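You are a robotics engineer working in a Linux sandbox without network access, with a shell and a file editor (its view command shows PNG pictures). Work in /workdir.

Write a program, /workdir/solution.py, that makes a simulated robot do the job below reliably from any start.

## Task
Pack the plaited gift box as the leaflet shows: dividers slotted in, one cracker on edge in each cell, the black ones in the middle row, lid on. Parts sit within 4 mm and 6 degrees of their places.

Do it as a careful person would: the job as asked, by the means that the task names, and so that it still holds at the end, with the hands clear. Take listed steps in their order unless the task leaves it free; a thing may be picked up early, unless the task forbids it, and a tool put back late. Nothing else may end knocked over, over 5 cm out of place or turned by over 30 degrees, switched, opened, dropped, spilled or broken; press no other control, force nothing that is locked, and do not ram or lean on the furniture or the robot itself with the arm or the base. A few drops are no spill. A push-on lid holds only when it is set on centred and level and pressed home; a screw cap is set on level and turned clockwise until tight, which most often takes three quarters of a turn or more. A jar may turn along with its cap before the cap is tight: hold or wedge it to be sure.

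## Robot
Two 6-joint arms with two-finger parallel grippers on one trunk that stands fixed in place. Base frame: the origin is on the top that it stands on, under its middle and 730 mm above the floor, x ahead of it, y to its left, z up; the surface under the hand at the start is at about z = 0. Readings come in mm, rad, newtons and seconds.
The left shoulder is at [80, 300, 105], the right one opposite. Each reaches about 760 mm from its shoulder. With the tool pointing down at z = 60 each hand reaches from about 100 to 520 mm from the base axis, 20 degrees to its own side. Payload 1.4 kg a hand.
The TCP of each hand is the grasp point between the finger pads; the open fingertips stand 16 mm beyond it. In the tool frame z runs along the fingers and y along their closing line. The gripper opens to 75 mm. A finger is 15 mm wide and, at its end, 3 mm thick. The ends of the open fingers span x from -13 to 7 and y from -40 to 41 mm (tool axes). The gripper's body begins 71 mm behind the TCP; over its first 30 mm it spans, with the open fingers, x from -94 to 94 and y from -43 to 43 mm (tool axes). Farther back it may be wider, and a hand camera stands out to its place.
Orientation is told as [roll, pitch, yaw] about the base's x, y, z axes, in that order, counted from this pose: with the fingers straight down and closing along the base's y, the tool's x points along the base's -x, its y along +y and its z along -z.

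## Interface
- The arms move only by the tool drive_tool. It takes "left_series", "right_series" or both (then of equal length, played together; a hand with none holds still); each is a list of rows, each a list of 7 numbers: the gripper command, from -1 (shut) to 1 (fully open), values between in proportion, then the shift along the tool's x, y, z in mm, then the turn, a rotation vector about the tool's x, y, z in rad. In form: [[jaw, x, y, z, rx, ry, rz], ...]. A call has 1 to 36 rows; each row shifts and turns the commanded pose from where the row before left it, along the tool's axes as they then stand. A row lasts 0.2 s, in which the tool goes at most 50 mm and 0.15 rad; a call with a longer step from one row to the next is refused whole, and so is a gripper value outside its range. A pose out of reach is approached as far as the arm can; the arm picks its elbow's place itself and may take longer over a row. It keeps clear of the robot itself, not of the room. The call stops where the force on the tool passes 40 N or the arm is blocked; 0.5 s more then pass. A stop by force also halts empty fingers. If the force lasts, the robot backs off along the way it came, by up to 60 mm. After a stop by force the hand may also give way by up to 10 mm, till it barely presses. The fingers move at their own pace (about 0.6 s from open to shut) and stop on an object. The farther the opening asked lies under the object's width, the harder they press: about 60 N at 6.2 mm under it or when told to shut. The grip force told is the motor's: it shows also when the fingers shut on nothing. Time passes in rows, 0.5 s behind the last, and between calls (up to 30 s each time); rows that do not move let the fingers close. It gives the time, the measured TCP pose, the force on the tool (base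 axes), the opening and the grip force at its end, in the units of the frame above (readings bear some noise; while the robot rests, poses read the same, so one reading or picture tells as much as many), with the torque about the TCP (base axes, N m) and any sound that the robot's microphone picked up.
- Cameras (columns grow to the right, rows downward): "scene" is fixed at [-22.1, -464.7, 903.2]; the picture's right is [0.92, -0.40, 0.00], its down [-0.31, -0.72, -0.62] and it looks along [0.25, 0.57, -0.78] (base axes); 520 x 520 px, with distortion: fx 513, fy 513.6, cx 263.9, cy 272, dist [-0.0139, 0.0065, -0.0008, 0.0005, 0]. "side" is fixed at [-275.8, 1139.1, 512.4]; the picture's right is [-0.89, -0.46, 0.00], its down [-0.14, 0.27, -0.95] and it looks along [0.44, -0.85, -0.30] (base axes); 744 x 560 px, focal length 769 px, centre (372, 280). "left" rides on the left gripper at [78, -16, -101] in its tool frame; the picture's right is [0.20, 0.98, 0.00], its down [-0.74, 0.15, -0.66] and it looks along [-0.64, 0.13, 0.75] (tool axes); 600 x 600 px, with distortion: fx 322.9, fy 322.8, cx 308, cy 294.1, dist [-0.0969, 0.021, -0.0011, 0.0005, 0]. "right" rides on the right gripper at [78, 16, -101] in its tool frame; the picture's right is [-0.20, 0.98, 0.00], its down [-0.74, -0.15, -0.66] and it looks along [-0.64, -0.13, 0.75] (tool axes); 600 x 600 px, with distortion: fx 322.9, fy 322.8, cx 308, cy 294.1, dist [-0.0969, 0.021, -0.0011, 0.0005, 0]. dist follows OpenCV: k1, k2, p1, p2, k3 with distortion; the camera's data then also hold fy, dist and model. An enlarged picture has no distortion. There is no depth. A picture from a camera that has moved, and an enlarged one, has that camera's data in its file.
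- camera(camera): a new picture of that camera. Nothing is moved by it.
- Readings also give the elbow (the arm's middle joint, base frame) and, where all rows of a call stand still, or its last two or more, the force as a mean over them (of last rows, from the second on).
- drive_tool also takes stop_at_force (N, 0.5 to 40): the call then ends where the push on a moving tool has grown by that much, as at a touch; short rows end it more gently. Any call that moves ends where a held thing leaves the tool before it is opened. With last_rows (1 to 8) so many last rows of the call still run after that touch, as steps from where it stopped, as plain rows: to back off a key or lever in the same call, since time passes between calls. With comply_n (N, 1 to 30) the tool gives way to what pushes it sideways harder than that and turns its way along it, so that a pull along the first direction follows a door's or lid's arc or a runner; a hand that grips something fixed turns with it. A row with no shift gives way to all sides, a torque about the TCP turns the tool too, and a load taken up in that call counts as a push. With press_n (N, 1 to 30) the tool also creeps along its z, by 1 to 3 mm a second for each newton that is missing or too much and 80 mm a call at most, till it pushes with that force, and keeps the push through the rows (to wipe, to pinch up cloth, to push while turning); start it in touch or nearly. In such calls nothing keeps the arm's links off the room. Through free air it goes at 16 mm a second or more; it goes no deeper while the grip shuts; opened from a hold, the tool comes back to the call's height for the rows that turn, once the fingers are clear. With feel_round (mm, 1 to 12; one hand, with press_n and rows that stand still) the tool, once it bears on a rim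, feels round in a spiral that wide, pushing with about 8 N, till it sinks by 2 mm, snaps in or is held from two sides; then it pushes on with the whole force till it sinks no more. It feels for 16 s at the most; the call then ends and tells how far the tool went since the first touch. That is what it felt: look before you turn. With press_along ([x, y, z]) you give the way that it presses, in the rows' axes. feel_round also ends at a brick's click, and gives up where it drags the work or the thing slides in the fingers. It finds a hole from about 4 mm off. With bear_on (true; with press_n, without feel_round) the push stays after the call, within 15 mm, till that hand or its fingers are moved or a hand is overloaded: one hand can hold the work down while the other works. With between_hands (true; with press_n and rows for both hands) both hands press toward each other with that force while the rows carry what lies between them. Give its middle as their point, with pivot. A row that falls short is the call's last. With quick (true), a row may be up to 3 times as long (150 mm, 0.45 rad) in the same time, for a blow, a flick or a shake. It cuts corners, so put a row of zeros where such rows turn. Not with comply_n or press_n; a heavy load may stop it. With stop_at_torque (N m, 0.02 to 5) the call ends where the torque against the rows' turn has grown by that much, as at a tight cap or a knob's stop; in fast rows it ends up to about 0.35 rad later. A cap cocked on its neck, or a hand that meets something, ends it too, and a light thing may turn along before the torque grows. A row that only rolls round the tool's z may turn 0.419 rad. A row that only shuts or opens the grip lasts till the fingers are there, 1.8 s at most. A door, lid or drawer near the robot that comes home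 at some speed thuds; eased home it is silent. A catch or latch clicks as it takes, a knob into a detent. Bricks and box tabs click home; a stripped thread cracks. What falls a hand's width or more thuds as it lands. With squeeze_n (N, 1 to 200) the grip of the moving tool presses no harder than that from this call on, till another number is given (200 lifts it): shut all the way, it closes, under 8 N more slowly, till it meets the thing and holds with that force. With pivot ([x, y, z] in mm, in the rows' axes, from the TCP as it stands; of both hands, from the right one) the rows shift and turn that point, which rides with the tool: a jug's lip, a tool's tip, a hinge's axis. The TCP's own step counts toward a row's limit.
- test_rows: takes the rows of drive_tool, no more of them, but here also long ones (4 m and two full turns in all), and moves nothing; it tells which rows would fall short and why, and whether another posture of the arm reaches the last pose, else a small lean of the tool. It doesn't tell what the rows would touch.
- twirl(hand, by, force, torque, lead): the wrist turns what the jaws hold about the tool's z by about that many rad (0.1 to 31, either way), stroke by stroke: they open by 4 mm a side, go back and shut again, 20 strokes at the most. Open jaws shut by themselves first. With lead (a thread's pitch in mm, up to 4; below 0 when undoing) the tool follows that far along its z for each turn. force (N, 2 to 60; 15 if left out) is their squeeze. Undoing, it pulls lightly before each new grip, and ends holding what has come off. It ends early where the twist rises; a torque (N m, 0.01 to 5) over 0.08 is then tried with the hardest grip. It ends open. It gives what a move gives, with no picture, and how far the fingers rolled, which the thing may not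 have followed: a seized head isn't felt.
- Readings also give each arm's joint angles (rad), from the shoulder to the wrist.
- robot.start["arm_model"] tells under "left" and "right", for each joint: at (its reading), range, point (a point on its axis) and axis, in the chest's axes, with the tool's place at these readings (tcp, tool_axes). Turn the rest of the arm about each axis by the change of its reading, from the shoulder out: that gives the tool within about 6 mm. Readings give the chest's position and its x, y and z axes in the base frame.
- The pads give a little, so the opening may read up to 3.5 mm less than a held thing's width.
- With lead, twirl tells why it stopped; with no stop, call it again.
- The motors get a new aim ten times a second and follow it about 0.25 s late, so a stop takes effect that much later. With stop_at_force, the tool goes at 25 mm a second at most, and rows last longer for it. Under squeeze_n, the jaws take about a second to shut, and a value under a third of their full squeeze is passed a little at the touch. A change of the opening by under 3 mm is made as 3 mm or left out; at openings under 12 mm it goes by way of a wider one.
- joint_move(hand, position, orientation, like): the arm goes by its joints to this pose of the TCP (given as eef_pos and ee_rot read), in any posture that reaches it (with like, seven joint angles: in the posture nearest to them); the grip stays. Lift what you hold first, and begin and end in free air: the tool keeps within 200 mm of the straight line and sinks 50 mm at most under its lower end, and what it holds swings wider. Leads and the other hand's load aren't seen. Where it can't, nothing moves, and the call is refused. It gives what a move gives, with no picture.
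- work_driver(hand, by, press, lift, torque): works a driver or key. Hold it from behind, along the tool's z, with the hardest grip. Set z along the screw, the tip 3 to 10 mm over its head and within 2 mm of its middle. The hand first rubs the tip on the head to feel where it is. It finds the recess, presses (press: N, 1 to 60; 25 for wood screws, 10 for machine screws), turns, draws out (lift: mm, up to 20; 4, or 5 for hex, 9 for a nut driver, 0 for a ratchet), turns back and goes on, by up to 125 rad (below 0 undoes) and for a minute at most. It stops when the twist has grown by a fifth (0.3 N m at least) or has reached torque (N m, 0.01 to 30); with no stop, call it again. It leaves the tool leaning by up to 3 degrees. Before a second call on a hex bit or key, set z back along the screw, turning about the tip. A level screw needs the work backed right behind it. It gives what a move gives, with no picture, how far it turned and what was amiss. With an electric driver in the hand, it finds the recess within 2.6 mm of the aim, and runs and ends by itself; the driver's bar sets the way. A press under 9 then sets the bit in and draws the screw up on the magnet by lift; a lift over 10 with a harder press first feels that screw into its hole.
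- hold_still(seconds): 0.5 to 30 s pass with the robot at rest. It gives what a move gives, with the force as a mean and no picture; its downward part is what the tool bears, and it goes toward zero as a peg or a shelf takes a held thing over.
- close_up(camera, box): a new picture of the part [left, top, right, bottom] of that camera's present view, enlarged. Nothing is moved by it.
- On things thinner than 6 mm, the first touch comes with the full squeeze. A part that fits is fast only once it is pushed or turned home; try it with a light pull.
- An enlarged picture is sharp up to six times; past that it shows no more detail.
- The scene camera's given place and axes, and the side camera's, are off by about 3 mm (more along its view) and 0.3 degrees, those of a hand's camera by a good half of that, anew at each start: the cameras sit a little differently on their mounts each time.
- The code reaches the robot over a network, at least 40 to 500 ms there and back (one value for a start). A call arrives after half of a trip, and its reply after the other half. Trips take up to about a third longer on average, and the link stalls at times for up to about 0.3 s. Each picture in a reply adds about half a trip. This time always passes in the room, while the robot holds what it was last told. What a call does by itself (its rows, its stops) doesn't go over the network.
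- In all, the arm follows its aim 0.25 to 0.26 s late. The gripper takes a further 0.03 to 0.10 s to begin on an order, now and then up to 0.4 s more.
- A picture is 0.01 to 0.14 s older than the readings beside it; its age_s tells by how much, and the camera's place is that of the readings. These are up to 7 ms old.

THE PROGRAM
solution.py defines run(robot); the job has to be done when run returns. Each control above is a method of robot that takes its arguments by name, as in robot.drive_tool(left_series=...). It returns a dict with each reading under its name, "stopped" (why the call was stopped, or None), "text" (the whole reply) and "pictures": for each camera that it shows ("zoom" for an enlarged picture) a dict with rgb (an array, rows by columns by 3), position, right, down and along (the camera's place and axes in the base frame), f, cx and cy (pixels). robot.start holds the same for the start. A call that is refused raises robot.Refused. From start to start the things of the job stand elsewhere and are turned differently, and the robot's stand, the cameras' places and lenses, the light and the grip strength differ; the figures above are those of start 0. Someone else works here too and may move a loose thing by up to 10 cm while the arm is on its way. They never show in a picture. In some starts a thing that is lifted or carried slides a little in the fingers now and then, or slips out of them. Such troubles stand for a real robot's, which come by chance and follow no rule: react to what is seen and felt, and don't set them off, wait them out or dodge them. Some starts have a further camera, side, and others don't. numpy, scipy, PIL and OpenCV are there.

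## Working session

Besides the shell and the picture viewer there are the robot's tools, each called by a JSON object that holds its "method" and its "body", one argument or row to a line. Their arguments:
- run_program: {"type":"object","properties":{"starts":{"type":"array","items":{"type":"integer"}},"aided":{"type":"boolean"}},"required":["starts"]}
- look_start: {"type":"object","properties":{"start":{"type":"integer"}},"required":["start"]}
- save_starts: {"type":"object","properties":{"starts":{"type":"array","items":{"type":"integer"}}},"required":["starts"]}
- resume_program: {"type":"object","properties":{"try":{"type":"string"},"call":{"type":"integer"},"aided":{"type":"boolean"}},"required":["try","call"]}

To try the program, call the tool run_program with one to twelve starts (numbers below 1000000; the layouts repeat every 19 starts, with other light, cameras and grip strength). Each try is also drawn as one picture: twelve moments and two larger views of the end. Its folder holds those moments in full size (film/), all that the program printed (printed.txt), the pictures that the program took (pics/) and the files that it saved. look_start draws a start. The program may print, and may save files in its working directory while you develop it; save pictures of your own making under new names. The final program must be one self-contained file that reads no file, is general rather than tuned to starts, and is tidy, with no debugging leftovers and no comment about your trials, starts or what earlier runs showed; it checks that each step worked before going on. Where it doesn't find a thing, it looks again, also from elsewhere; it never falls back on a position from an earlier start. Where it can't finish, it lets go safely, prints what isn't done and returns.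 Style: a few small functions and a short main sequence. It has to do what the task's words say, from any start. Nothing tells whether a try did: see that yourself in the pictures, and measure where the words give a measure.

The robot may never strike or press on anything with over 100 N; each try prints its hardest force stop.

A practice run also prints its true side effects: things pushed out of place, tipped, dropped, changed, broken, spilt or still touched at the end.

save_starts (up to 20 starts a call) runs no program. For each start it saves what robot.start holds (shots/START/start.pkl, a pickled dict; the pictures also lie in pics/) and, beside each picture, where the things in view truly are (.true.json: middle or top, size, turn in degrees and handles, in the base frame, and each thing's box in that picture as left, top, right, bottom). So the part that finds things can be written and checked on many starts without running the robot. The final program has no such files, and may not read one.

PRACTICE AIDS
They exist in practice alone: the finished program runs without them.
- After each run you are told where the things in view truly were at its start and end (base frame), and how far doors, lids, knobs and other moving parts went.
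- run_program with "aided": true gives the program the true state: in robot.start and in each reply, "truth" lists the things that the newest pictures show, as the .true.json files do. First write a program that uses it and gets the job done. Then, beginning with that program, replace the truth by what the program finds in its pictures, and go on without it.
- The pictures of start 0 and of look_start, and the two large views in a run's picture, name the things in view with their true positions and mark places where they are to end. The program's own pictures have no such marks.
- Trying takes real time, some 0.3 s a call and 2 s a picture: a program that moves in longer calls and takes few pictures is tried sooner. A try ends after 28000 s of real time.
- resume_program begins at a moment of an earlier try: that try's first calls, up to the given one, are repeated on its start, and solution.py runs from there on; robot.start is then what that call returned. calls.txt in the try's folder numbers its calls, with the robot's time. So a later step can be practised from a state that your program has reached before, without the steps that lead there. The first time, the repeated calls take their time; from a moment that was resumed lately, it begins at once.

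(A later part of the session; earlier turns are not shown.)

```bash
cd /workdir/dev; cat p4*.py p5*.py
```

```text
# ---------------------------------------------------------------- arms

JOINT_RANGE = np.array([(-2.5, -1.53, 0.3, -1.53, 0.04, -2.05), (2.5, 2.05, 3.05, 1.53, 3.10, 2.05)])
UPPER_ARM, FOREARM, ELBOW_BEND, WRIST, TOOL_REACH = 264.0, 252.3, 1.811, 74.0, np.array([-44, 0, -166.3])
FINGER_CUTS = [cuboid((-7.6, 4.9), (0.4, 3.2), [16]), cuboid((-31.3, 4.9), (1.7, 8), [-10.7]),
               cuboid((-52.9, 5.4), (2.8, 17.6), [-35]), cuboid((-90, 10), (0, 28), [-62])]
PALM, CAMERA = cuboid((-100, 16), (-62, 62), (-130, -60)), cuboid((16, 100), (-40, 40), (-130, -78))
HAND_POINTS = np.vstack([cuboid((-95, -44, 12), (-45, 0, 45), (-65, -110)), cuboid((45, 90), (-16, 16), [-105]), [(0, 0, 0)]])
FINGERTIPS = cuboid((-8, 5), (-20, 20), [16])
POSTS = np.vstack([cuboid([60], (-300, 300), (20, 60, 100)), cuboid([-10], [0], range(0, 300, 40))])
TRAVEL_HEIGHT = 95
FOLDED, STRETCHED = (-0.4, 2.0, 0.4, np.pi / 2, 0), (0.7, 1.0, 0.3, np.pi / 2, 0)


def fingers(opening):
    """Both fingers in three lengths each, from the tips back."""
    return [(np.vstack(cuts) + (0, opening / 2, 0)) * (1, side, 1) for cuts in zip(FINGER_CUTS, FINGER_CUTS[1:]) for side in (-1, 1)]


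@functools.lru_cache
def hand(opening):
    return Shape(painted('grey', [*fingers(opening), PALM, CAMERA]))


class Arm:
    """One arm. Its poses are true ones: the readings plus the error that its camera last measured."""

    def __init__(self, robot, side):
        self.robot, self.side, self.base = robot, side, np.array([60, 300 if side == 'left' else -300, 105.0])
        self.read(robot.start)
        self.mount = self.given_mount = inv(self.reading) @ camera_pose(robot.start['pictures'][side])
        self.error, self.jaw, self.parked, self.hold, self.mount_errors = np.eye(4), 1.0, False, None, []

    def read(self, reply):
        turn = Rotation.from_euler('xyz', reply[self.side + '_ee_rot']).as_rotvec()
        self.reading = frame(reply[self.side + '_eef_pos'], turn) @ DOWN
        self.opening, self.squeeze = reply[self.side + '_opening'], reply[self.side + '_grasp_force']
        note(self, reply=reply)

    def corrected(self, pose, error):
        return frame(pose[:3, 3]) @ error @ frame(-pose[:3, 3]) @ pose

    def pose(self):
        return self.corrected(self.reading, self.error)

    def to_reading(self, pose):
        return self.corrected(pose, frame(-self.error[:3, 3], -turn_of(self.error)))

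    def correct(self, motion):
        """Takes note that the hand truly is at motion @ pose."""
        true, read = motion @ self.pose(), self.reading
        self.error = frame(true[:3, 3] - read[:3, 3], turn_of(true @ inv(read)))

    def grips(self):
        """Whether something is between the fingers; a slack grip is read a second time."""
        if self.opening > 0.8 and self.squeeze < 0.8:
            self.read(self.robot.hold_still(seconds=1.5))
            note('SLACK', self.opening, self.squeeze)
        return self.opening > 0.8 and self.squeeze > 0.8

    def links(self, q):
        """Poses of the shoulder, elbow, wrist and tool at these joint angles."""
        shoulder = upright(self.base, q[0]) @ frame((20, 0, 0), (0, q[1], 0))
        elbow = shoulder @ frame((0, 0, UPPER_ARM), (0, q[2] - ELBOW_BEND, 0))
        wrist = elbow @ frame((FOREARM, 0, 0), (0, q[3] + ELBOW_BEND - np.pi, 0))
        roll = wrist @ frame((0, 0, -WRIST), (q[4] - np.pi / 2, 0, 0)) @ upright((0, 0, 0), q[5])
        return shoulder, elbow, wrist, roll @ frame(TOOL_REACH) @ DOWN

    def joints(self, reading):
        """Joint angles for a reading; beyond its reach the elbow comes out straight, outside its range."""
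        centre = mapped(reading, TOOL_REACH) - self.base
        swivel = np.arctan2(centre[1], centre[0])
        axes = upright((0, 0, 0), -swivel) @ reading @ DOWN
        pitch = np.arctan2(axes[0, 2], axes[2, 2])
        out, up = norm(centre[:2]) - 20 + WRIST * np.sin(pitch), centre[2] + WRIST * np.cos(pitch)
        span = np.hypot(out, up)
        a, b = (np.arccos(np.clip((p * p + span * span - r * r) / (2 * p * span), -1, 1))
                for p, r in ((UPPER_ARM, FOREARM), (FOREARM, UPPER_ARM)))
        shoulder, elbow = np.arctan2(out, up) - a, a + b + ELBOW_BEND - np.pi / 2
        return np.array([swivel, shoulder, elbow, pitch + np.pi - shoulder - elbow,
                         np.arccos(np.clip(axes[1, 2], -1, 1)), np.arctan2(axes[1, 0], axes[1, 1])])

    def margin(self, pose):
        """How far the joints stay from their ends at this pose, and the hand from the robot's own parts."""
        reading = self.to_reading(pose)
        q = self.joints(reading)
        upper_arm = np.linspace(*(link[:3, 3] for link in self.links(q)[:2]), 8)
        distance = norm(mapped(reading, HAND_POINTS)[:, None] - np.vstack([POSTS, upper_arm]), axis=2).min()
        return min((q - JOINT_RANGE[0]).min(), (JOINT_RANGE[1] - q).min(), (distance - 65) / 150)

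    def aloft(self, pose, load):
        """The pose with its load at travel height, leant outward as far as the wrist needs for that."""
        x, y = pose[:2, 3] - self.base[:2]
        poses = [self.corrected(pose, frame(turn=np.array([y, -x, 0]) * lean / np.hypot(x, y))) for lean in np.arange(0, 0.8, 0.05)]
        poses = [above(leant, max(0, TRAVEL_HEIGHT - mapped(leant, load)[:, 2].min())) for leant in poses]
        return max(poses, key=lambda high: min(self.margin(high), 0.06))

    def tips(self, pose, colour='grey'):
        return Thing('fingers', Shape(painted(colour, fingers(self.opening)[:4])), pose)

    def hand_solids(self):
        return [mapped(self.pose(), solid + grown) for solid in (*fingers(self.opening), PALM) for grown in ((1, -1.5, 1), (1, 1.5, 1))]

    def arm_solids(self):
        spots = [self.base - (0, 0, 70)] + [link[:3, 3] for link in self.links(self.joints(self.reading))]
        spots[-1] = mapped(self.reading, (-44, 0, -90))
        cube = slab(36, 36, (-36, 36))
        return [np.vstack([a + cube, b + cube]) for a, b in zip(spots, spots[1:])] + self.hand_solids()

    def drive(self, rows, **options):
        """Plays rows of shifts and turns; tells whether they ran through."""
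        rows = [[self.jaw, *map(float, row)] for row in rows]
        for first in range(0, len(rows), 36):
            reply = self.robot.drive_tool(**{self.side + '_series': rows[first:first + 36]}, **options)
            self.read(reply)
            if self.hold is not None and not self.grips():
                self.hold = None
                raise Slipped(self.pose()[:3, 3])
            if reply['stopped']:
                return False
        return True

    def follow(self, readings, stride, **options):
        rows, last = [], self.reading
        for reading in readings:
            change, last = inv(last) @ reading, reading
            shift, turn = change[:3, 3], turn_of(change)
            count = int(max(norm(shift) / stride, norm(turn) / 0.13)) + 1
            rows += [np.r_[shift @ frame(turn=turn * i / count)[:3, :3], turn] / count for i in range(count)]
        return self.drive(rows, **options)

    def line(self, pose, stride=12, **options):
        return self.follow([self.to_reading(pose)], stride, **options)

    def shift(self, way, stride=4):
        """Moves the hand's aim by this much, wherever the hand has got to."""
        return self.line(frame(way) @ self.pose(), stride)

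    def touch_down(self):
        """Creeps straight down till the hand bears lightly on something."""
        self.drive(np.zeros((12, 6)), press_n=2, press_along=list(-self.pose()[2, :3]))

    def arc(self, load, *postures):
        """Readings along the way through these postures, with all joints turning evenly unless the load hangs low."""
        for start, end in zip(postures, postures[1:]):
            for share in np.linspace(0, 1, int(abs(end - start).max() / 0.09) + 2)[1:]:
                reading = self.links(start + (end - start) * share)[-1]
                pose = self.corrected(reading, self.error)
                low = mapped(pose, load)[:, 2].min() < TRAVEL_HEIGHT - 8
                yield self.to_reading(self.aloft(pose, load)) if low else reading

    def travel(self, pose, load=FINGERTIPS):
        """Goes up and, clear of all things, to a place over this pose; tells whether the hand has got there."""
        high = self.to_reading(self.aloft(self.pose(), load))
        start, end = self.joints(high), self.joints(self.to_reading(self.aloft(pose, load)))
        stops = [np.r_[start[0], FOLDED], np.r_[end[0], FOLDED]] if self.parked else []
        self.parked = False
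        self.follow([high, *self.arc(load, start, *stops, end)], 40)
        return norm((self.reading - self.links(end)[-1])[:3, 3]) < 50

    def park(self):
        """Folds the arm, turns it outward and stretches it there, out of the way and out of view."""
        if not self.parked:
            high = self.to_reading(self.aloft(self.pose(), FINGERTIPS))
            start, swivel = self.joints(high), 2.4 * np.sign(self.base[1])
            stops = np.r_[start[0], FOLDED], np.r_[swivel, FOLDED], np.r_[swivel, STRETCHED]
            self.follow([high, *self.arc(FINGERTIPS, start, *stops)], 45)
            self.parked = True

    def set_jaws(self, width):
        self.jaw = float(np.clip(width / 37.5 - 1, -1, 1))
        self.drive(np.zeros((1, 6)))

    def pinch(self, width):
        """Shuts lightly on a brittle thing, in the fingers' shortest strokes: asked for a little less, they go just 3 mm."""
        for less in range(4):
            self.set_jaws(width - less + 8.1)
            for _ in range(3):
                self.set_jaws(self.opening - 2.4)
            if self.squeeze > 1.8:
                return

    def look(self, points=None):
        """A view from the hand camera, enlarged round the given points."""
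        box = (0, 0, 600, 600)
        if points is not None:
            lens = self.robot.start['pictures'][self.side]
            seen = mapped(inv(self.pose() @ self.mount), points)
            pixels = (seen[:, :2] / np.maximum(seen[:, 2:], 1) * lens['f'] + (lens['cx'], lens['cy'])).clip(0, 600)
            half = np.clip(np.ptp(pixels, axis=0).max() / 2 + 20, 100, 300)
            middle = ((pixels.min(0) + pixels.max(0)) / 2).clip(half, 600 - half)
            box = (*(middle - half), *(middle + half))
        view = View(self.robot.close_up(camera=self.side, box=[int(edge) for edge in box])['pictures']['zoom'])
        self.reading = view.pose @ inv(self.given_mount)
        if self.hold is None:
            self.find_fingers(view)
        view.pose = self.pose() @ self.mount
        view.hide(self.hand_solids())
        return view

    def find_fingers(self, view):
        """Learns from the empty fingers in the view how the camera truly sits on the hand."""
        view.pose = self.given_mount
        for colour in ('grey', 'dark'):
            motion, score = fit(view, [self.tips(np.eye(4), colour)], [], np.eye(4), np.repeat([2, 0.002], 3), tries=3, blur=2.5)
            self.mount_errors.append((score, *motion[:3, 3]))
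        errors = np.array(self.mount_errors)
        self.mount = frame(-np.median(errors[errors[:, 0] >= 0.7 * errors[:, 0].max(), 1:], axis=0)) @ self.given_mount




# ---------------------------------------------------------------- the job

ROUGH, FINE = np.array([8, 8, 8, 0.04, 0.04, 0.04]), np.array([3, 3, 3, 0.015, 0.015, 0.015])
IN_JIG = np.array([1.5, 1.5, 0.2, 0.002, 0.002, 0.01])
IN_HOLDER = np.array([2.5, 0.7, 0.2, 0.01, 0.002, 0.005])
IN_HAND = np.array([2, 0.8, 2, 0.002, 0.02, 0.002])
ANYHOW = np.array([10, 10, 10, 0.33, 0.33, 0.33])
IN_SEAT = {'stand': (1.5, 0.6, 0.3, 0.03, 0, 0.02), 'box': (2.5, 1.5, 0.3, 0.05, 0, 0.04), 'block': (10, 0.4, 0.3, 0.03, 0, 0.005)}
LEAST_SCORE = {'box': 0.2, 'lid': 0.3, 'block': 0.24, 'stand': 0.2}
BERTH = 15


def corners(group):
    return np.vstack([thing.corners() for thing in group])


def cloud(things, spot, reach):
    points = np.vstack([mapped(thing.pose, thing.shape.cloud) for thing in things])
    return points[norm(points - spot, axis=1) < reach]


def clearance(shape, pose, points):
    """How far a shape at this pose stays from the points and from the table, which it may just touch."""
    local = np.float32(mapped(inv(pose), points).T)
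    return min(mapped(pose, shape.corners)[:, 2].min() + 3,
               *((planes[:, :3] @ local + planes[:, 3:]).max(0).min(initial=99) for planes, _ in shape.parts))


def backed(grip, distance):
    return frame(grip.back * distance) @ grip.pose


# A way to take a part: its merit, the joints' room at the goal, the part's spin, the grip, and the part's way round in
# its place, or None if it has to change hands first.
Option = collections.namedtuple('Option', 'merit room spin grip way')


def options(arm, part, goal, obstacles, berth):
    """The ways in which the arm may take a part, keeping its hand this berth from the obstacles if it can."""
    handling, points = HANDLING[part.name], cloud(obstacles, part.middle(), 200)
    for grip in handling.grips:
        room, way = max(((min(arm.margin(above(goal @ way, height) @ grip.pose) for height in (0, handling.entry + 20)), goal @ way)
                         for way in BOTH_WAYS), key=lambda choice: choice[0])
        packs = grip.packs and room > -0.1
        for spin in handling.spins:
            clear = np.inf
            for distance in (5, 35):
                if clear > -6:
                    clear = min(clear, clearance(hand(grip.opening), part.pose @ spin @ backed(grip, distance), points))
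            if clear > -6:
                merit = grip.merit + 3 * packs + 1.5 * min(clear / berth, 1) + 0.7 * min(clear, 0)
                yield Option(merit, room if packs else 1, spin, grip, way if packs else None)


def rate(arm, pose, option, distance):
    """An option's merit with the part at this pose: the more room for the joints and the steeper the way in, the better."""
    pose = pose @ option.spin
    room = min(option.room, *(arm.margin(pose @ backed(option.grip, back)) for back in (0, distance)))
    return option.merit + 10 * min(room, 0.15) + room / 2 - 20 * (room < -0.1) + 3 * pose[2, :3] @ option.grip.back


def plan(arms, part, goal, obstacles, berth, attempt):
    """The best arm and option; with each further attempt more is left to chance."""
    random = np.random.default_rng(attempt)
    merit, arm, option = max(((rate(arm, part.pose, option, 33) - 0.1 * arm.parked + 0.06 * attempt * random.normal(), arm, option)
                              for arm in arms for option in options(arm, part, goal, obstacles, berth)),
                             key=lambda choice: choice[0], default=(-99, None, None))
    if merit < -8:
        raise Trouble('no hand can get at it')
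    return arm, option


def meeting(giver, taker, part, goal):
    """A pose of the giver's hand in the air from which the other hand can take the part."""
    aloft = frame((0, 0, 500))
    ways = sorted(options(taker, Thing(part.name, part.shape, aloft @ giver.hold), goal,
                          [Thing('hand', hand(round(giver.opening)), aloft)], BERTH), key=lambda option: -option.merit)
    ways = [option for option in ways if option.merit > ways[0].merit - 0.6]
    random, choices = np.random.default_rng(0), []
    for pose in scatter((310, 0, 230), (80, 110, 40), 12000):
        wrist = mapped(pose, TOOL_REACH)
        if ways and wrist[2] > 170 and (wrist - pose[:3, 3])[1] * np.sign(giver.base[1]) > 40 and (room := giver.margin(pose)) > 0.12:
            choices += [(rate(taker, pose @ giver.hold, ways[index], 90) + 3 * min(room, 0.3), pose)
                        for index in random.integers(len(ways), size=10)]
    if not choices:
        raise Trouble('it cannot change hands')
    return max(choices, key=lambda choice: choice[0])[1]


def vacancy(arm, part, box, things):
    """A pose of the hand at which its part rests on a free piece of the table."""
    points = cloud(things, box.middle(), 600)
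    spots = [spot for spot in cuboid(range(150, 451, 20), box.pose[1, 3] + np.arange(-240, 241, 20), [0])
             if 200 < norm(spot - arm.base) < 450]
    spot = max(spots, key=lambda spot: norm((points - spot)[:, :2], axis=1).min())
    poses = [upright(spot, yaw) @ frame(turn=(0, -tilt, 0)) @ DOWN for yaw in np.arange(12) * np.pi / 6 for tilt in np.arange(-0.3, 0.61, 0.1)]
    poses = [above(pose, 2 - mapped(pose, load(arm, part))[:, 2].min()) for pose in poses]
    return max(poses, key=lambda pose: 100 * min(arm.margin(pose), 0.1) + min(clearance(part.shape, pose @ arm.hold, points), 5)
               - mapped(pose @ arm.hold, part.shape.middle)[2] / 4)


def load(arm, part):
    """The points, in the hand's axes, that have to stay clear while it carries a part."""
    return np.vstack([FINGERTIPS, mapped(arm.hold, part.shape.corners)])


def lookout(arm, box):
    """A pose on the arm's own side of the box from which its camera sees two of its walls between the open fingers."""
    poses = [upright(box.pose[:3, 3], (turn - np.pi / 2) * np.sign(arm.base[1])) @ frame((-220, 0, height), (0, -tilt, 0)) @ DOWN
             for turn in (0.6, 0.45, -0.45, 0.3, -0.3, 0) for height, tilt in ((150, 0.6), (160, 0.4), (130, 0.7))]
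    return max(poses, key=lambda pose: min(arm.margin(pose), 0.1))


def viewpoints(arm, spot, distance):
    """Three poses from which the hand's camera sees a spot, from sides as unlike as the arm can reach."""
    poses = [upright(spot, yaw) @ frame(turn=(roll, pitch, 0)) @ DOWN @ frame((0, 0, -distance))
             for yaw in np.arange(12) * np.pi / 6 for roll in (-0.45, 0, 0.45) for pitch in (-0.6, -0.3, 0, 0.3)]
    rooms = np.array([min(arm.margin(pose), 0.08, (EASELS - mapped(pose, HAND_POINTS)[:, 0].max()) / 150) for pose in poses])
    poses = [pose for pose, room in zip(poses, rooms) if room >= np.sort(rooms)[-6]]
    eyes = np.array([(pose @ arm.mount)[:3, 3] for pose in poses])
    chosen = [eyes[:, 2].argmax()]
    for _ in range(2):
        chosen.append(norm(eyes[:, None] - eyes[chosen], axis=2).min(1).argmax())
    return [poses[index] for index in chosen]


def descent(part, goal, eye):
    """The poses through which a part is steered down: till it has entered its place, a cracker to the floor."""
    if part.name == 'lid':
        x, y = np.sign(mapped(inv(goal), eye.pose()[:3, 3])[:2])
        return [goal @ frame((x * out, y * out, height), (-0.075 * y * slant, 0.05 * x * slant, 0)) for height, out, slant in LID_WAY]
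    heights = HANDLING[part.name].entry + np.array([28, 21, 15, 10, 6, 2, -2, -6, -10])
    return [above(goal, height) for height in (*heights, *((27, 20, 14, 9, 4, 0) if part.name in CRACKER else ()))]


def whole_view(robot, arms, camera):
    """A fixed camera's view, put together from its four enlarged quarters."""
    rows, columns = (size // 2 for size in robot.start['pictures'][camera]['rgb'].shape[:2])
    quarters = [[robot.close_up(camera=camera, box=[x, y, x + columns, y + rows])['pictures']['zoom']
                 for x in (0, columns)] for y in (0, rows)]
    view = View({**quarters[0][0], 'rgb': np.vstack([np.hstack([part['rgb'] for part in row]) for row in quarters])})
    view.hide([solid for arm in arms for solid in arm.arm_solids()])
    return view


def outlooks(robot, arms):
    """Views of the table, one after the other, from ever other places."""
    for arm in arms:
        arm.park()
    yield whole_view(robot, arms, 'scene')
    if 'side' in robot.start['pictures']:
        yield whole_view(robot, arms, 'side')
    for arm in arms:
        for turn in (-np.pi / 2, np.pi / 2):
            arm.travel(upright((300, arm.base[1], 210), turn) @ frame(turn=(0, -0.4, 0)) @ DOWN)
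            yield arm.look()
        arm.park()
```

```bash
cd /workdir/dev; cat p6*.py; cat dbg.py
```

```text
class Packer:
    """Knows where the things are and moves them."""

    def __init__(self, robot):
        self.robot, self.arms = robot, [Arm(robot, 'left'), Arm(robot, 'right')]
        self.things, self.box, self.packed = [], None, []

    def family(self, holder):
        return [thing for thing in self.things if thing.holder is holder]

    def rest(self, group):
        return [thing for thing in self.things if thing not in group]

    def missing(self):
        return [name for name, (count, _) in SOUGHT.items() for _ in range(count - sum(t.name == name for t in self.things))]

    def survey(self):
        """Finds the block, the stands, the box and the lid."""
        for view in outlooks(self.robot, self.arms):
            centres = [centre for centre in cuboid((210, 410), range(-700, 701, 200), [0])
                       if view.shows(view.pixels(centre + slab(60, 60, [0]))).any()]
            for name in dict.fromkeys(self.missing()):
                view.hide([corners(self.family(thing)) for thing in self.things if thing.holder is thing])
                groups = [[Thing(*part[:2], frame((0, *part[2:]))) for part in parts] for parts in SOUGHT[name][1]]
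                for score, group in sorted((place for group in groups for place in scan(view, group, centres)), key=lambda place: -place[0]):
                    if score > 0.32 and name in self.missing() and all(norm((group[0].pose - t.pose)[:2, 3]) > 70 for t in self.things):
                        for thing in group:
                            thing.holder = group[0]
                        self.things += group
            if not self.missing():
                self.box = next(thing for thing in self.things if thing.name == 'box')
                return
        raise Trouble('not found: ' + ', '.join(self.missing()))

    def seek(self, holder):
        """Finds a holder that is no longer where it was."""
        group = self.family(holder)
        for view in outlooks(self.robot, self.arms):
            score, found = max(scan(view, group, holder.pose[:3, 3] + slab(70, 70, [0]), self.rest(group)), key=lambda place: place[0])
            if score > 0.32:
                for thing, there in zip(group, found):
                    thing.pose = there.pose
                return
        raise Trouble(f'the {holder.name} is not to be found')

    def sight(self, arm, holder, spread=FINE):
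        """Looks at a holder and its parts, and learns from that where the hand truly is."""
        group = self.family(holder)
        view = arm.look(None if spread is ROUGH else corners(group))
        view.hide([solid for other in self.arms if other is not arm for solid in other.hand_solids()])
        motion, score = fit(view, group, self.rest(group), frame(view.pose[:3, 3]), spread, tries=5 if spread is ROUGH else 2)
        if score < LEAST_SCORE[holder.name] * (1 if spread is ROUGH else 0.7):
            raise Lost(holder)
        arm.correct(inv(motion))
        view.pose = inv(motion) @ view.pose
        return view

    def match(self, view, part, pivot, spread):
        """The part's pose that fits the view best, and the score of that."""
        motion, score = fit(view, [part], self.rest([part]), pivot, spread, blur=3 if part.name in CRACKER else 1.5)
        return motion @ part.pose, score

    def pick(self, arm, part, grip):
        """Homes in on a part, grips it and draws it out."""
        handling = HANDLING[part.name]
        for other in self.arms:
            if other is not arm:
                other.park()
        arm.set_jaws(handling.width + 20)
        arm.travel(part.pose @ grip)
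        self.sight(arm, part.holder, ROUGH)
        for height in (34, 27, 21, 13, 6, 0):
            arm.line(above(part.pose @ grip, height))
            view = self.sight(arm, part.holder)
            if height == 21 and part.name in DIVIDERS:
                pose, score = self.match(view, part, part.pose, IN_HOLDER)
                part.pose = pose if score > 0.35 else part.pose
        for _ in range(3):
            off = inv(arm.pose()) @ part.pose @ grip
            if abs(off[1, 3]) < 0.9:
                break
            arm.shift(arm.pose()[:3, 1] * off[1, 3])
            self.sight(arm, part.holder)
        off = inv(arm.pose()) @ part.pose @ grip
        note('GRIP', perr(arm.pose(), part.pose @ grip), 'mount', (arm.given_mount - arm.mount)[:3, 3], len(arm.mount_errors))
        if norm(off[:3, 3]) > 4:
            raise Trouble('the hand does not get there')
        if part.name in CRACKER:
            arm.pinch(handling.width)
        else:
            arm.set_jaws(0)
        if not arm.grips():
            raise Trouble('the fingers shut on nothing')
        off = inv(arm.pose()) @ part.pose @ grip
        part.holder, arm.hold = None, frame(off[:3, 3] * (1, 0, 1), turn_of(off) * (0, 1, 0)) @ inv(grip)
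        arm.shift((0, 0, 35), stride=8)

    def watch(self, eye, arm, part, spread=FINE):
        """Looks at the box and at the part in the hand."""
        part.pose = arm.pose() @ arm.hold
        if eye is arm:
            view = self.sight(arm, self.box, spread)
        else:
            view = eye.look(corners([self.box, part]))
            view.hide(arm.hand_solids())
            view.pose = inv(fit(view, [self.box], self.rest([self.box]), self.box.pose, IN_JIG)[0]) @ view.pose
            arm.correct(fit(view, [part], self.rest([part]), arm.pose(), spread, tries=5 if spread is ROUGH else 2)[0])
        part.pose = arm.pose() @ arm.hold
        note('OPEN', compare(part, self.box))
        if part.name in DIVIDERS:
            pose, score = self.match(view, part, part.pose @ frame(inv(arm.hold)[:3, 3]), IN_HAND)
            if score > 0.25:
                if gap(pose, part.pose, part.shape.corners) > 4:
                    arm.hold = inv(arm.pose()) @ pose
                part.pose = pose

    def lower(self, eye, arm, part, goal, offset):
        """Lowers the part step by step, keeping it lined up; tells whether it has got home."""
        entry = HANDLING[part.name].entry
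        for aim in descent(part, goal, eye):
            height = aim[2, 3] - goal[2, 3]
            aim = aim @ frame((*offset, 0)) if height > entry - 15 else aim
            arm.line(aim @ inv(part.pose) @ arm.pose(), stride=5)
            self.watch(eye, arm, part)
            note('ERR', round(height), perr(part.pose, aim), compare(part, self.box))
            if 3 < height < entry and part.pose[2, 3] - aim[2, 3] > (3 if height > entry - 5 else 5):
                return False
        if part.name in CRACKER:
            return norm((part.pose - goal)[:2, 3]) < 1.5
        for height in np.linspace(height, -2, round(height / 8) + 2)[1:]:
            arm.shift((0, 0, min(0, height + goal[2, 3] - part.pose[2, 3])))
            self.watch(eye, arm, part)
            note('ERR', round(height), perr(part.pose, goal), compare(part, self.box))
            if part.pose[2, 3] - goal[2, 3] > max(height, 0) + 6:
                return False
        return True

    def place(self, arm, part, goal):
        """Carries a part over its place, lines it up, lowers it home and lets go."""
        handling, eye = HANDLING[part.name], arm
        if part.name == 'lid':
            eye = next(other for other in self.arms if other is not arm)
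            eye.set_jaws(75)
            eye.travel(lookout(eye, self.box))
            for spread in (ROUGH, FINE):
                self.sight(eye, self.box, spread)
        arm.travel(goal @ inv(arm.hold), np.vstack([FINGERTIPS, mapped(arm.hold, part.shape.corners)]))
        self.watch(eye, arm, part, ROUGH)
        for offset in OFFSETS:
            if self.lower(eye, arm, part, goal, offset):
                break
            note('AGAIN')
            arm.shift((0, 0, goal[2, 3] + handling.entry + 30 - part.pose[2, 3]), stride=6)
            self.watch(eye, arm, part)
        else:
            raise Trouble('it does not go in')
        arm.hold = None
        arm.set_jaws(handling.width + handling.slack)
        arm.shift((0, 0, 30), stride=6)
        part.pose, part.holder = goal, self.box
        pose, score = self.match(self.sight(eye, self.box), part, goal, np.array([2, 2, 2, 0.03, 0.01, 0.02]))
        note('AFTER', round(score, 2), perr(pose, goal), compare(Thing(part.name, part.shape, pose), self.box))

    def pack(self, name, place):
        goal = self.box.pose @ place
        part = min((thing for thing in self.things if thing.name == name and thing not in self.packed),
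                   key=lambda thing: norm(thing.pose[:2, 3] - goal[:2, 3]))
        for _ in range(3):
            arm, grip, way = plan(self.arms, part, goal)
            note('==', name, arm.side, grip[:3, 2], part.pose[:3, 3])
            try:
                self.pick(arm, part, grip)
            except Lost as lost:
                note('TROUBLE lost', lost.args[0].name)
                self.seek(lost.args[0])
                continue
            except Slipped:
                raise
            except Trouble as trouble:
                note('TROUBLE', repr(trouble))
                continue
            self.place(arm, part, way)
            self.packed.append(part)
            return
        raise Trouble('it could not be taken')


def run(robot):
    note((robot := Spy(robot)) and '')
    packer = Packer(robot)
    try:
        packer.survey()
        note([(t.name, t.pose[:2, 3], round(np.degrees(yaw_of(t.pose)))) for t in packer.things])
        for name, place in STEPS:
            try:
                packer.pack(name, place)
            except Trouble as trouble:
                arm = next(arm for arm in packer.arms if not arm.parked)
                print(name, repr(trouble)[:40], arm.pose()[:3, 3].round(), end='; ')
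                note('TROUBLE', name, repr(trouble))
                if not isinstance(trouble, Slipped):
                    break
                after_slip(packer, arm, name)
                break
    except Trouble as trouble:
        print('Not done:', repr(trouble))
    for arm in packer.arms:
        arm.hold = None
        arm.park()
    scene_shot(robot, 'end', packer.box.pose[:3, 3] + (0, 0, 40))


# ---- development hooks
import pickle as _pk, time as _tm
np.set_printoptions(precision=1,suppress=True,linewidth=200)
_N=[0]; _ROBOT=[None]
def note(*a,reply=None):
    if reply is not None: a[0].reply=reply; return
    with open('log.txt','a') as f: print(*a,file=f)
def perr(a,b):
    D=inv(b)@a; return np.r_[D[:3,3],np.degrees(turn_of(D))]
_scan=scan
def scan(view,group,*a,**k):
    fit.quiet=True; r=_scan(view,group,*a,**k); fit.quiet=False
    note('  scan',view.n,group[0].name,[(round(s,2),*g[0].pose[:2,3].round().tolist(),round(np.degrees(yaw_of(g[0].pose)))) for s,g in sorted([(float(s),g) for s,g in r],key=lambda p:-p[0])[:3]]); cv2.imwrite('v%03d.jpg'%view.n,view.draw,[1,85]); return r
_vinit=View.__init__
def _v2(self,p):
    _vinit(self,p); self.rgb=p['rgb']; _N[0]+=1; self.n=_N[0]; self.draw=p['rgb'][:,:,::-1].copy(); self.k=0
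View.__init__=_v2
def _names():
    d={id(v):k for k,v in globals().items() if isinstance(v,Shape)}; d.update({id(v):'C'+k for k,v in CRACKER.items()}); return d
_fit=fit
def fit(view,group,others,pivot,spread,*a,**k):
    M,sc=_fit(view,group,others,pivot,spread,*a,**k)
    if getattr(fit,'quiet',False): return M,sc
    if group[0].name=='fingers': note('   fing %03d sc %.2f'%(view.n,sc),M[:3,3]); return M,sc
    D=inv(pivot)@M@pivot; moved=[Thing(t.name,t.shape,M@t.pose) for t in group]
    pts=visible_edges(view,moved,others)[1]
    note('   fit %03d %-14s sc %.2f n %d d'%(view.n,group[0].name[:14],sc,len(pts)),D[:3,3],np.degrees(turn_of(D)))
    if view.k==0:
        e=cv2.morphologyEx(view.clear,cv2.MORPH_GRADIENT,np.ones((2,2),np.uint8))>0; view.draw[e]=(0,0,255)
    for u in pts: cv2.circle(view.draw,(int(u[0]*16),int(u[1]*16)),12,[(255,255,0),(0,255,0),(255,0,255)][view.k%3],-1,cv2.LINE_AA,4)
    view.k+=1; cv2.imwrite('v%03d.jpg'%view.n,view.draw,[1,85]); nm=_names()
    pk=lambda L:[(t.name,nm[id(t.shape)],t.pose) for t in L]
    _pk.dump(dict(n=view.n,pose=view.pose,lens=view.lens,clear=np.packbits(view.clear),group=pk(group),others=pk(others),pivot=pivot,spread=spread,a=a,k=k,M=M,sc=sc,png=cv2.imencode('.png',view.rgb)[1] if view.k==1 else None),open('fits.pkl','ab'))
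    return M,sc
_drive=Arm.drive
def _d2(self,rows,**o):
    try: return _drive(self,rows,**o)
    finally: r=self.reply; s=self.side; note('  %s t%.0f n%d'%(s[0],r['clock'],len(rows)),'sum',np.sum(rows,0)[:3],'at',self.pose()[:3,3],'F',r[s+'_wrist_force'],'op',r[s+'_opening'],r[s+'_grasp_force'],(r['stopped'] or '')[:110],[v for k,v in r.items() if 'sound' in k or 'hear' in k] or '')
Arm.drive=_d2
def truth(robot):
    return robot.camera(camera='scene').get('truth')
def scene_shot(robot,name,P,half=130,cam='scene'):
    p=robot.start['pictures'][cam] if cam in robot.start['pictures'] else None
    x=(np.array(P)-p['position'])@np.c_[p['right'],p['down'],p['along']]; u=x[:2]/x[2]*p['f']+[p['cx'],p['cy']]; r=half/x[2]*p['f']
    q=robot.close_up(camera=cam,box=[int(np.clip(v,0,520)) for v in (u[0]-r,u[1]-r,u[0]+r,u[1]+r)]); cv2.imwrite(name+'.png',q['pictures']['zoom']['rgb'][:,:,::-1]); return q
_SEEN=[]; _BOX=[None]
_LAST=[[]]
def _tlog(r):
    _LAST[0]=r.get('truth') or []
    T=[t for t in (r.get('truth') or []) if any(w in t['name'] for w in ('divider','cracker','plaited','cooling','slotted'))]
    for t in T:
        if t['name']=='plaited gift box' and _BOX[0] is None: _BOX[0]=np.array(t['centre'])*(1,1,0)
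    out=[]
    for t in T:
        key=(t['name'],tuple(t['centre']),t['yaw'],t['tilt'])
        if key in _SEEN: continue
        old=[k for k in _SEEN if k[0]==key[0] and norm(np.subtract(k[1],key[1]))<30]
        for k in old: _SEEN.remove(k)
        _SEEN.append(key); c=np.array(t['centre'])-(_BOX[0] if _BOX[0] is not None else 0)
        out.append('%s(%d,%d,%d)y%d t%d'%(t['name'].split()[0 if 'plaited' not in t['name'] else -1],*c,t['yaw'],t['tilt']))
    out=[o for o in out if int(o.split(',')[2].split(')')[0])<46 or o.startswith('lid')]
    if out: note('      T',' '.join(out))
class Spy:
    def __init__(s,robot): s.r=robot; s.start=robot.start; s.Refused=robot.Refused; _tlog(robot.start)
    def __getattr__(s,k):
        f=getattr(s.r,k)
        def g(**a):
            r=f(**a)
            if r.get('pictures'): _tlog(r)
            if k=='drive_tool' and ('press_n' in a): note('   TEXT',[l for l in r['text'].split('\n') if not l.startswith(('left_','right_','chest','clock'))])
            return r
        return g

def compare(part,box):
    """truth minus estimate, in the part's axes, relative to the box"""
    word={'lid':'plaited lid','long':'long c','short':'short b'}.get(part.name,part.name+' fried')
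    B=[k for k in _SEEN if k[0]=='plaited gift box']
    if not B: return ''
    c=mapped(part.pose,(part.shape.corners.max(0)+part.shape.corners.min(0))/2); off=(np.array(B[-1][1])-box.pose[:3,3])*(1,1,0)
    T=[t for t in _LAST[0] if t['name'].startswith(word)]
    if not T: return ''
    t=min(T,key=lambda t:norm(t['centre']-off-c)); d=(t['centre']-off-c)@part.pose[:3,:3]
    return 'true-est %s y%d t%d'%(d,(t['yaw']+45)%90-45,t['tilt']) if norm(d)<40 else ''

def after_slip(packer,arm,name):
    arm.set_jaws(75); P=arm.pose()[:3,3]; packer.robot.hold_still(seconds=2); arm.park()
    scene_shot(packer.robot,'slip',P*(1,1,0),200); T=packer.robot.camera(camera='scene')['truth']
    print([(t['centre'],t['yaw'],t['tilt']) for t in T if t['name'].startswith(name) or t['name']=='plaited '+name])

# forced drops (practice only)
_DROP=[None]
_drive3=Arm.drive
def _d3(self,rows,**o):
    if self.hold is not None and _DROP[0] is not None and np.any(rows):
        k=_DROP[0]
        if k<min(len(rows),34):
            _DROP[0]=None
            R=[[self.jaw if i<k else min(1,(self.opening+8)/37.5-1),*map(float,r)] for i,r in enumerate(rows[:k+2])]
            self.read(self.robot.drive_tool(**{self.side+'_series':R})); self.hold=None; note('FORCED DROP',self.pose()[:3,3]); raise Slipped
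        _DROP[0]=max(0,k-len(rows))
    return _drive3(self,rows,**o)
Arm.drive=_d3
def pack_view(v): return dict(pose=v.pose,lens=v.lens,clear=np.packbits(v.clear),png=cv2.imencode('.png',v.rgb)[1],n=v.n)
def pack_things(L): nm=_names(); return [(t.name,nm[id(t.shape)],t.pose) for t in L]
def true_of(name):
    word={'lid':'plaited lid','long':'long c','short':'short b'}.get(name,name+' fried')
    return [t for t in _LAST[0] if t['name'].startswith(word)]
```

```bash
cd /workdir/dev; cat t_put.py; cat drops.py; cat bench.py; cat patch1.py; diff old1/p4_arm.py p4_arm.py | head -120
```

```text
from drops import *
NV=3; FREE=0; SP=[2.5,1.5,.3,.05,0,.04]
for a in sys.argv[1:]: exec(a,G); exec(a)
D=drops('052*'); R=[]; AB=[]; ims=[]
for d in D:
    if d['name'] not in CRACKER or d['kind']!='put': continue
    T=min(d['truth'],key=lambda t:norm(t['centre']-d['goal'][:3,3])); B=[t for t in d['all'] if t['name']=='plaited gift box'][0]
    tr=(np.array(T['centre'])-(np.array(B['centre'])-d['box'][:3,3])*(1,1,0)); sh=d['P'].shape
    C=[G['evidence'](mkview(v),Thing(d['name'],sh,d['goal']),d['O']) for v in d['views'][:NV]]
    P,sc=G['hunt'](C,sh,[d['goal']],np.diag(SP)); e=perr(P,d['goal']); t=mapped(inv(d['goal']),tr)
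    P2,sc2=(P,sc) if not FREE else G['hunt'](C,sh,scatter(d['goal'][:3,3],25,5000),np.diag([10,10,10,.33,.33,.33]),(lambda c:c[norm(c-tr,axis=1)<55])(np.vstack([mapped(o.pose,o.shape.cloud) for o in d['O']])))
    cell=[c for c in (d['box']@p for n,p in STEPS[3:9]) if all(norm((c-o)[:3,3])>5 for o in [d['goal']]+[o.pose for o in d['O']])][:1]
    if cell and FREE: AB.append(G['hunt']([G['evidence'](mkview(v),Thing(d['name'],sh,cell[0]),d['O']+[Thing(d['name'],sh,P)]) for v in d['views'][:NV]],sh,cell,np.diag(SP))[1])
    R.append((d['name'],e[0]-t[0],e[1]-t[1],np.degrees(abs(P[2,1])),sc,sc2,t[0],e[0],mapped(inv(d['box']),tr)[0]))
    if len(R)%3==0:
      for v,c in C:
        im=v.rgb[:,:,::-1].copy(); c=cv2.resize(c[...,0],im.shape[1::-1]); im[c>0]=im[c>0]//2+np.uint8((120,60,0)); cv2.polylines(im,[cv2.convexHull(v.pixels(mapped(P,sh.corners)).astype(np.int32))],True,(0,255,0),1)
        x,y=v.pixels(tr).clip(130,470).astype(int); ims.append(cv2.resize(im[y-130:y+130,x-130:x+130],(200,200)))
#print([(v['pose'][:3,3]-tr).round() for v in d['views']])
for n in CRACKER:
    r=np.array([x[1:] for x in R if x[0]==n]); print(n[0],'m %.1f'%(r[:,0]*np.sign(r[:,7])).mean(),'rms %.1f max %.1f dy %.1f t %.0f sc %.2f'%(norm(r[:,0])/len(r)**.5,abs(r[:,0]).max(),r[:,1].std(),r[:,2].max(),r[:,3].min()),end=' | ')
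r=np.array([x[1:] for x in R]); print(np.polyfit(r[:,5],r[:,6],1),r[:,0].std().round(2),'absent',np.sort(AB)[-3:]); save(*ims,cols=6)
from bench import *
import glob
def drops(pat='05*'):
    out=[]
    for fn in sorted(glob.glob(f'/workdir/runs/{pat}/drops.pkl')):
        f=open(fn,'rb')
        while True:
            try: d=pickle.load(f)
            except EOFError: break
            d['run']=fn.split('/')[-2]; d['O']=things(d['others']); d['P']=things([d['part']])[0]
            B=[t for t in d['all'] if t['name']=='plaited gift box']; off=(np.array(B[0]['centre'])-d['box'][:3,3])*(1,1,0) if B else np.zeros(3)
            word={'lid':'plaited lid','long':'long c','short':'short b'}.get(d['name'],d['name']+' fried')
            T={tuple(t['centre']):t for t in d['truth']+[t for t in d['all'] if t['name'].startswith(word)]}.values()
            known=[o.corners().mean(0) for o in d['O'] if o.name==d['name']]; prev=[e for e in out if e['run']==d['run'] and e['name']==d['name'] and e['T']]
            T=[t for t in T if all(norm(t['centre']-off-k)>12 for k in known) and all(norm(np.subtract(t['centre'],e['T']['centre']))>5 for e in prev)]
            d['T']=min(T,key=lambda t:norm(t['centre']-d['spot'])) if T else None; d['C']=d['T']['centre']-off if T else None; d['prev']=prev
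            out.append(d)
    return out
if __name__=='__main__':
    D=drops(); ims=[]
    for i,d in enumerate(D):
        print(i,d['run'][-3:],d['name'],d['C'].round() if d['T'] else None,d['T'] and d['T']['tilt'],'dist',d['T'] and round(norm((d['C']-d['spot'])[:2])),[round(v['sc'],2) for v in d['views']])
        v=mkview(d['views'][0]); im=v.rgb[:,:,::-1].copy()
        if d['T']: cv2.circle(im,tuple(int(x) for x in v.pixels(d['C'])),5,(0,255,0),-1)
        im=cv2.resize(im[:int(im.shape[0]*.62)],(320,198),interpolation=cv2.INTER_AREA); cv2.putText(im,str(i),(4,16),0,.5,(0,255,0),1); ims.append(im)
    save(*ims,cols=5)
import pickle,sys,time,os
def lib(*files):
    g={'note':lambda *a,**k:None}
    exec(''.join(open('/workdir/dev/'+f).read() for f in files),g); return g
G=lib('p1_geom.py','p2_models.py','p3_vision.py','p4_arm.py','p5_plan.py'); globals().update({k:v for k,v in G.items() if not k.startswith('__')})
np.set_printoptions(precision=2,suppress=True,linewidth=180)
def shape(n): return CRACKER[n[1:]] if n[0]=='C' and n[1:] in CRACKER else G[n]
def load(run):
    out=[]; f=open(f'/workdir/runs/{run}/fits.pkl','rb'); png={}
    while True:
        try: d=pickle.load(f)
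        except EOFError: break
        if d['png'] is not None: png[d['n']]=d['png']
        d['png']=png[d['n']]; d['run']=run; out.append(d)
    return out
def mkview(d):
    rgb=cv2.imdecode(d['png'],1); P=d['pose']; K=d['lens']
    v=View(dict(rgb=rgb,position=P[:3,3],right=P[:3,0],down=P[:3,1],along=P[:3,2],f=K[0,0],fy=K[1,1],cx=K[0,2]+.5,cy=K[1,2]+.5)); v.rgb=rgb
    v.clear=np.unpackbits(d['clear'])[:v.clear.size].reshape(v.clear.shape); return v
def things(L,M=np.eye(4)): return [Thing(n,shape(s),M@p) for n,s,p in L]
def draw(v,group,others=(),im=None,col=(255,255,0)):
    im=v.rgb[:,:,::-1].copy() if im is None else im
    for u in visible_edges(v,group,others)[1]: cv2.circle(im,(int(u[0]*16),int(u[1]*16)),12,col,-1,cv2.LINE_AA,4)
    return im
def save(*ims,cols=None,name='a'):
    H=max(i.shape[0] for i in ims); W=max(i.shape[1] for i in ims); cols=cols or len(ims)
    ims=[np.pad(i,((0,H-i.shape[0]),(0,W-i.shape[1]),(0,0))) for i in ims]
    while len(ims)%cols: ims.append(ims[0]*0)
    cv2.imwrite(f'/workdir/pics/{name}.png',np.vstack([np.hstack(ims[i:i+cols]) for i in range(0,len(ims),cols)]))
def perr(a,b):
    D=inv(b)@a; return np.r_[D[:3,3],np.degrees(turn_of(D))]
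import re
def sub(f,a,b,n=1):
    s=open(f).read(); assert a in s,(f,a); open(f,'w').write(s.replace(a,b) if n==0 else s.replace(a,b,n))
7c7
< PALM = cuboid((-100, 16), (-62, 62), (-130, -60))
---
> PALM, CAMERA = cuboid((-100, 16), (-62, 62), (-130, -60)), cuboid((16, 100), (-40, 40), (-130, -78))
11c11
< TRAVEL_HEIGHT, EASELS = 95, 550
---
> TRAVEL_HEIGHT = 95
14a15,24
> def fingers(opening):
>     """Both fingers in three lengths each, from the tips back."""
>     return [(np.vstack(cuts) + (0, opening / 2, 0)) * (1, side, 1) for cuts in zip(FINGER_CUTS, FINGER_CUTS[1:]) for side in (-1, 1)]
> 
> 
> @functools.lru_cache
> def hand(opening):
>     return Shape(painted('grey', [*fingers(opening), PALM, CAMERA]))
> 
> 
88,90c98,99
<     def fingers(self):
<         return [(np.vstack(cuts) + (0, self.opening / 2, 0)) * (1, side, 1)
<                 for cuts in zip(FINGER_CUTS, FINGER_CUTS[1:]) for side in (-1, 1)]
---
>     def tips(self, pose, colour='grey'):
>         return Thing('fingers', Shape(painted(colour, fingers(self.opening)[:4])), pose)
93c102
<         return [mapped(self.pose(), solid + grown) for solid in (*self.fingers(), PALM) for grown in ((1, -1.5, 1), (1, 1.5, 1))]
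---
>         return [mapped(self.pose(), solid + grown) for solid in (*fingers(self.opening), PALM) for grown in ((1, -1.5, 1), (1, 1.5, 1))]
109c118
<                 raise Slipped
---
>                 raise Slipped(self.pose()[:3, 3])
130,137c139,150
<     def press(self, force, seconds, **options):
<         """Creeps straight down till the hand bears on something with this force."""
<         return self.drive(np.zeros((round(5 * seconds), 6)), press_n=force, press_along=list(-self.pose()[2, :3]), **options)
< 
<     def arc(self, *postures):
<         """Readings along the way through these postures, with all joints turning evenly."""
<         return [self.links(start + (end - start) * share)[-1] for start, end in zip(postures, postures[1:])
<                 for share in np.linspace(0, 1, int(abs(end - start).max() / 0.09) + 2)[1:]]
---
>     def touch_down(self):
>         """Creeps straight down till the hand bears lightly on something."""
>         self.drive(np.zeros((12, 6)), press_n=2, press_along=list(-self.pose()[2, :3]))
> 
>     def arc(self, load, *postures):
>         """Readings along the way through these postures, with all joints turning evenly unless the load hangs low."""
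>         for start, end in zip(postures, postures[1:]):
>             for share in np.linspace(0, 1, int(abs(end - start).max() / 0.09) + 2)[1:]:
>                 reading = self.links(start + (end - start) * share)[-1]
>                 pose = self.corrected(reading, self.error)
>                 low = mapped(pose, load)[:, 2].min() < TRAVEL_HEIGHT - 8
>                 yield self.to_reading(self.aloft(pose, load)) if low else reading
140c153
<         """Goes up and, clear of all things, to a place over this pose."""
---
>         """Goes up and, clear of all things, to a place over this pose; tells whether the hand has got there."""
145c158,159
<         return self.follow([high, *self.arc(start, *stops, end)], 40)
---
>         self.follow([high, *self.arc(load, start, *stops, end)], 40)
>         return norm((self.reading - self.links(end)[-1])[:3, 3]) < 50
152c166,167
<             self.follow([high, *self.arc(start, np.r_[start[0], FOLDED], np.r_[swivel, FOLDED], np.r_[swivel, STRETCHED])], 45)
---
>             stops = np.r_[start[0], FOLDED], np.r_[swivel, FOLDED], np.r_[swivel, STRETCHED]
>             self.follow([high, *self.arc(FINGERTIPS, start, *stops)], 45)
161,163c176,181
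<         self.set_jaws(width + 8.1)
<         for _ in range(3):
<             self.set_jaws(self.opening - 2.4)
---
>         for less in range(4):
>             self.set_jaws(width - less + 8.1)
>             for _ in range(3):
>                 self.set_jaws(self.opening - 2.4)
>             if self.squeeze > 1.8:
>                 return
187,188c205
<             fingers = Thing('fingers', Shape(painted(colour, self.fingers()[:4])), np.eye(4))
<             motion, score = fit(view, [fingers], [], np.eye(4), np.array([2, 2, 2, 0.002, 0.002, 0.002]), tries=3, blur=2.5)
---
>             motion, score = fit(view, [self.tips(np.eye(4), colour)], [], np.eye(4), np.repeat([2, 0.002], 3), tries=3, blur=2.5)
```

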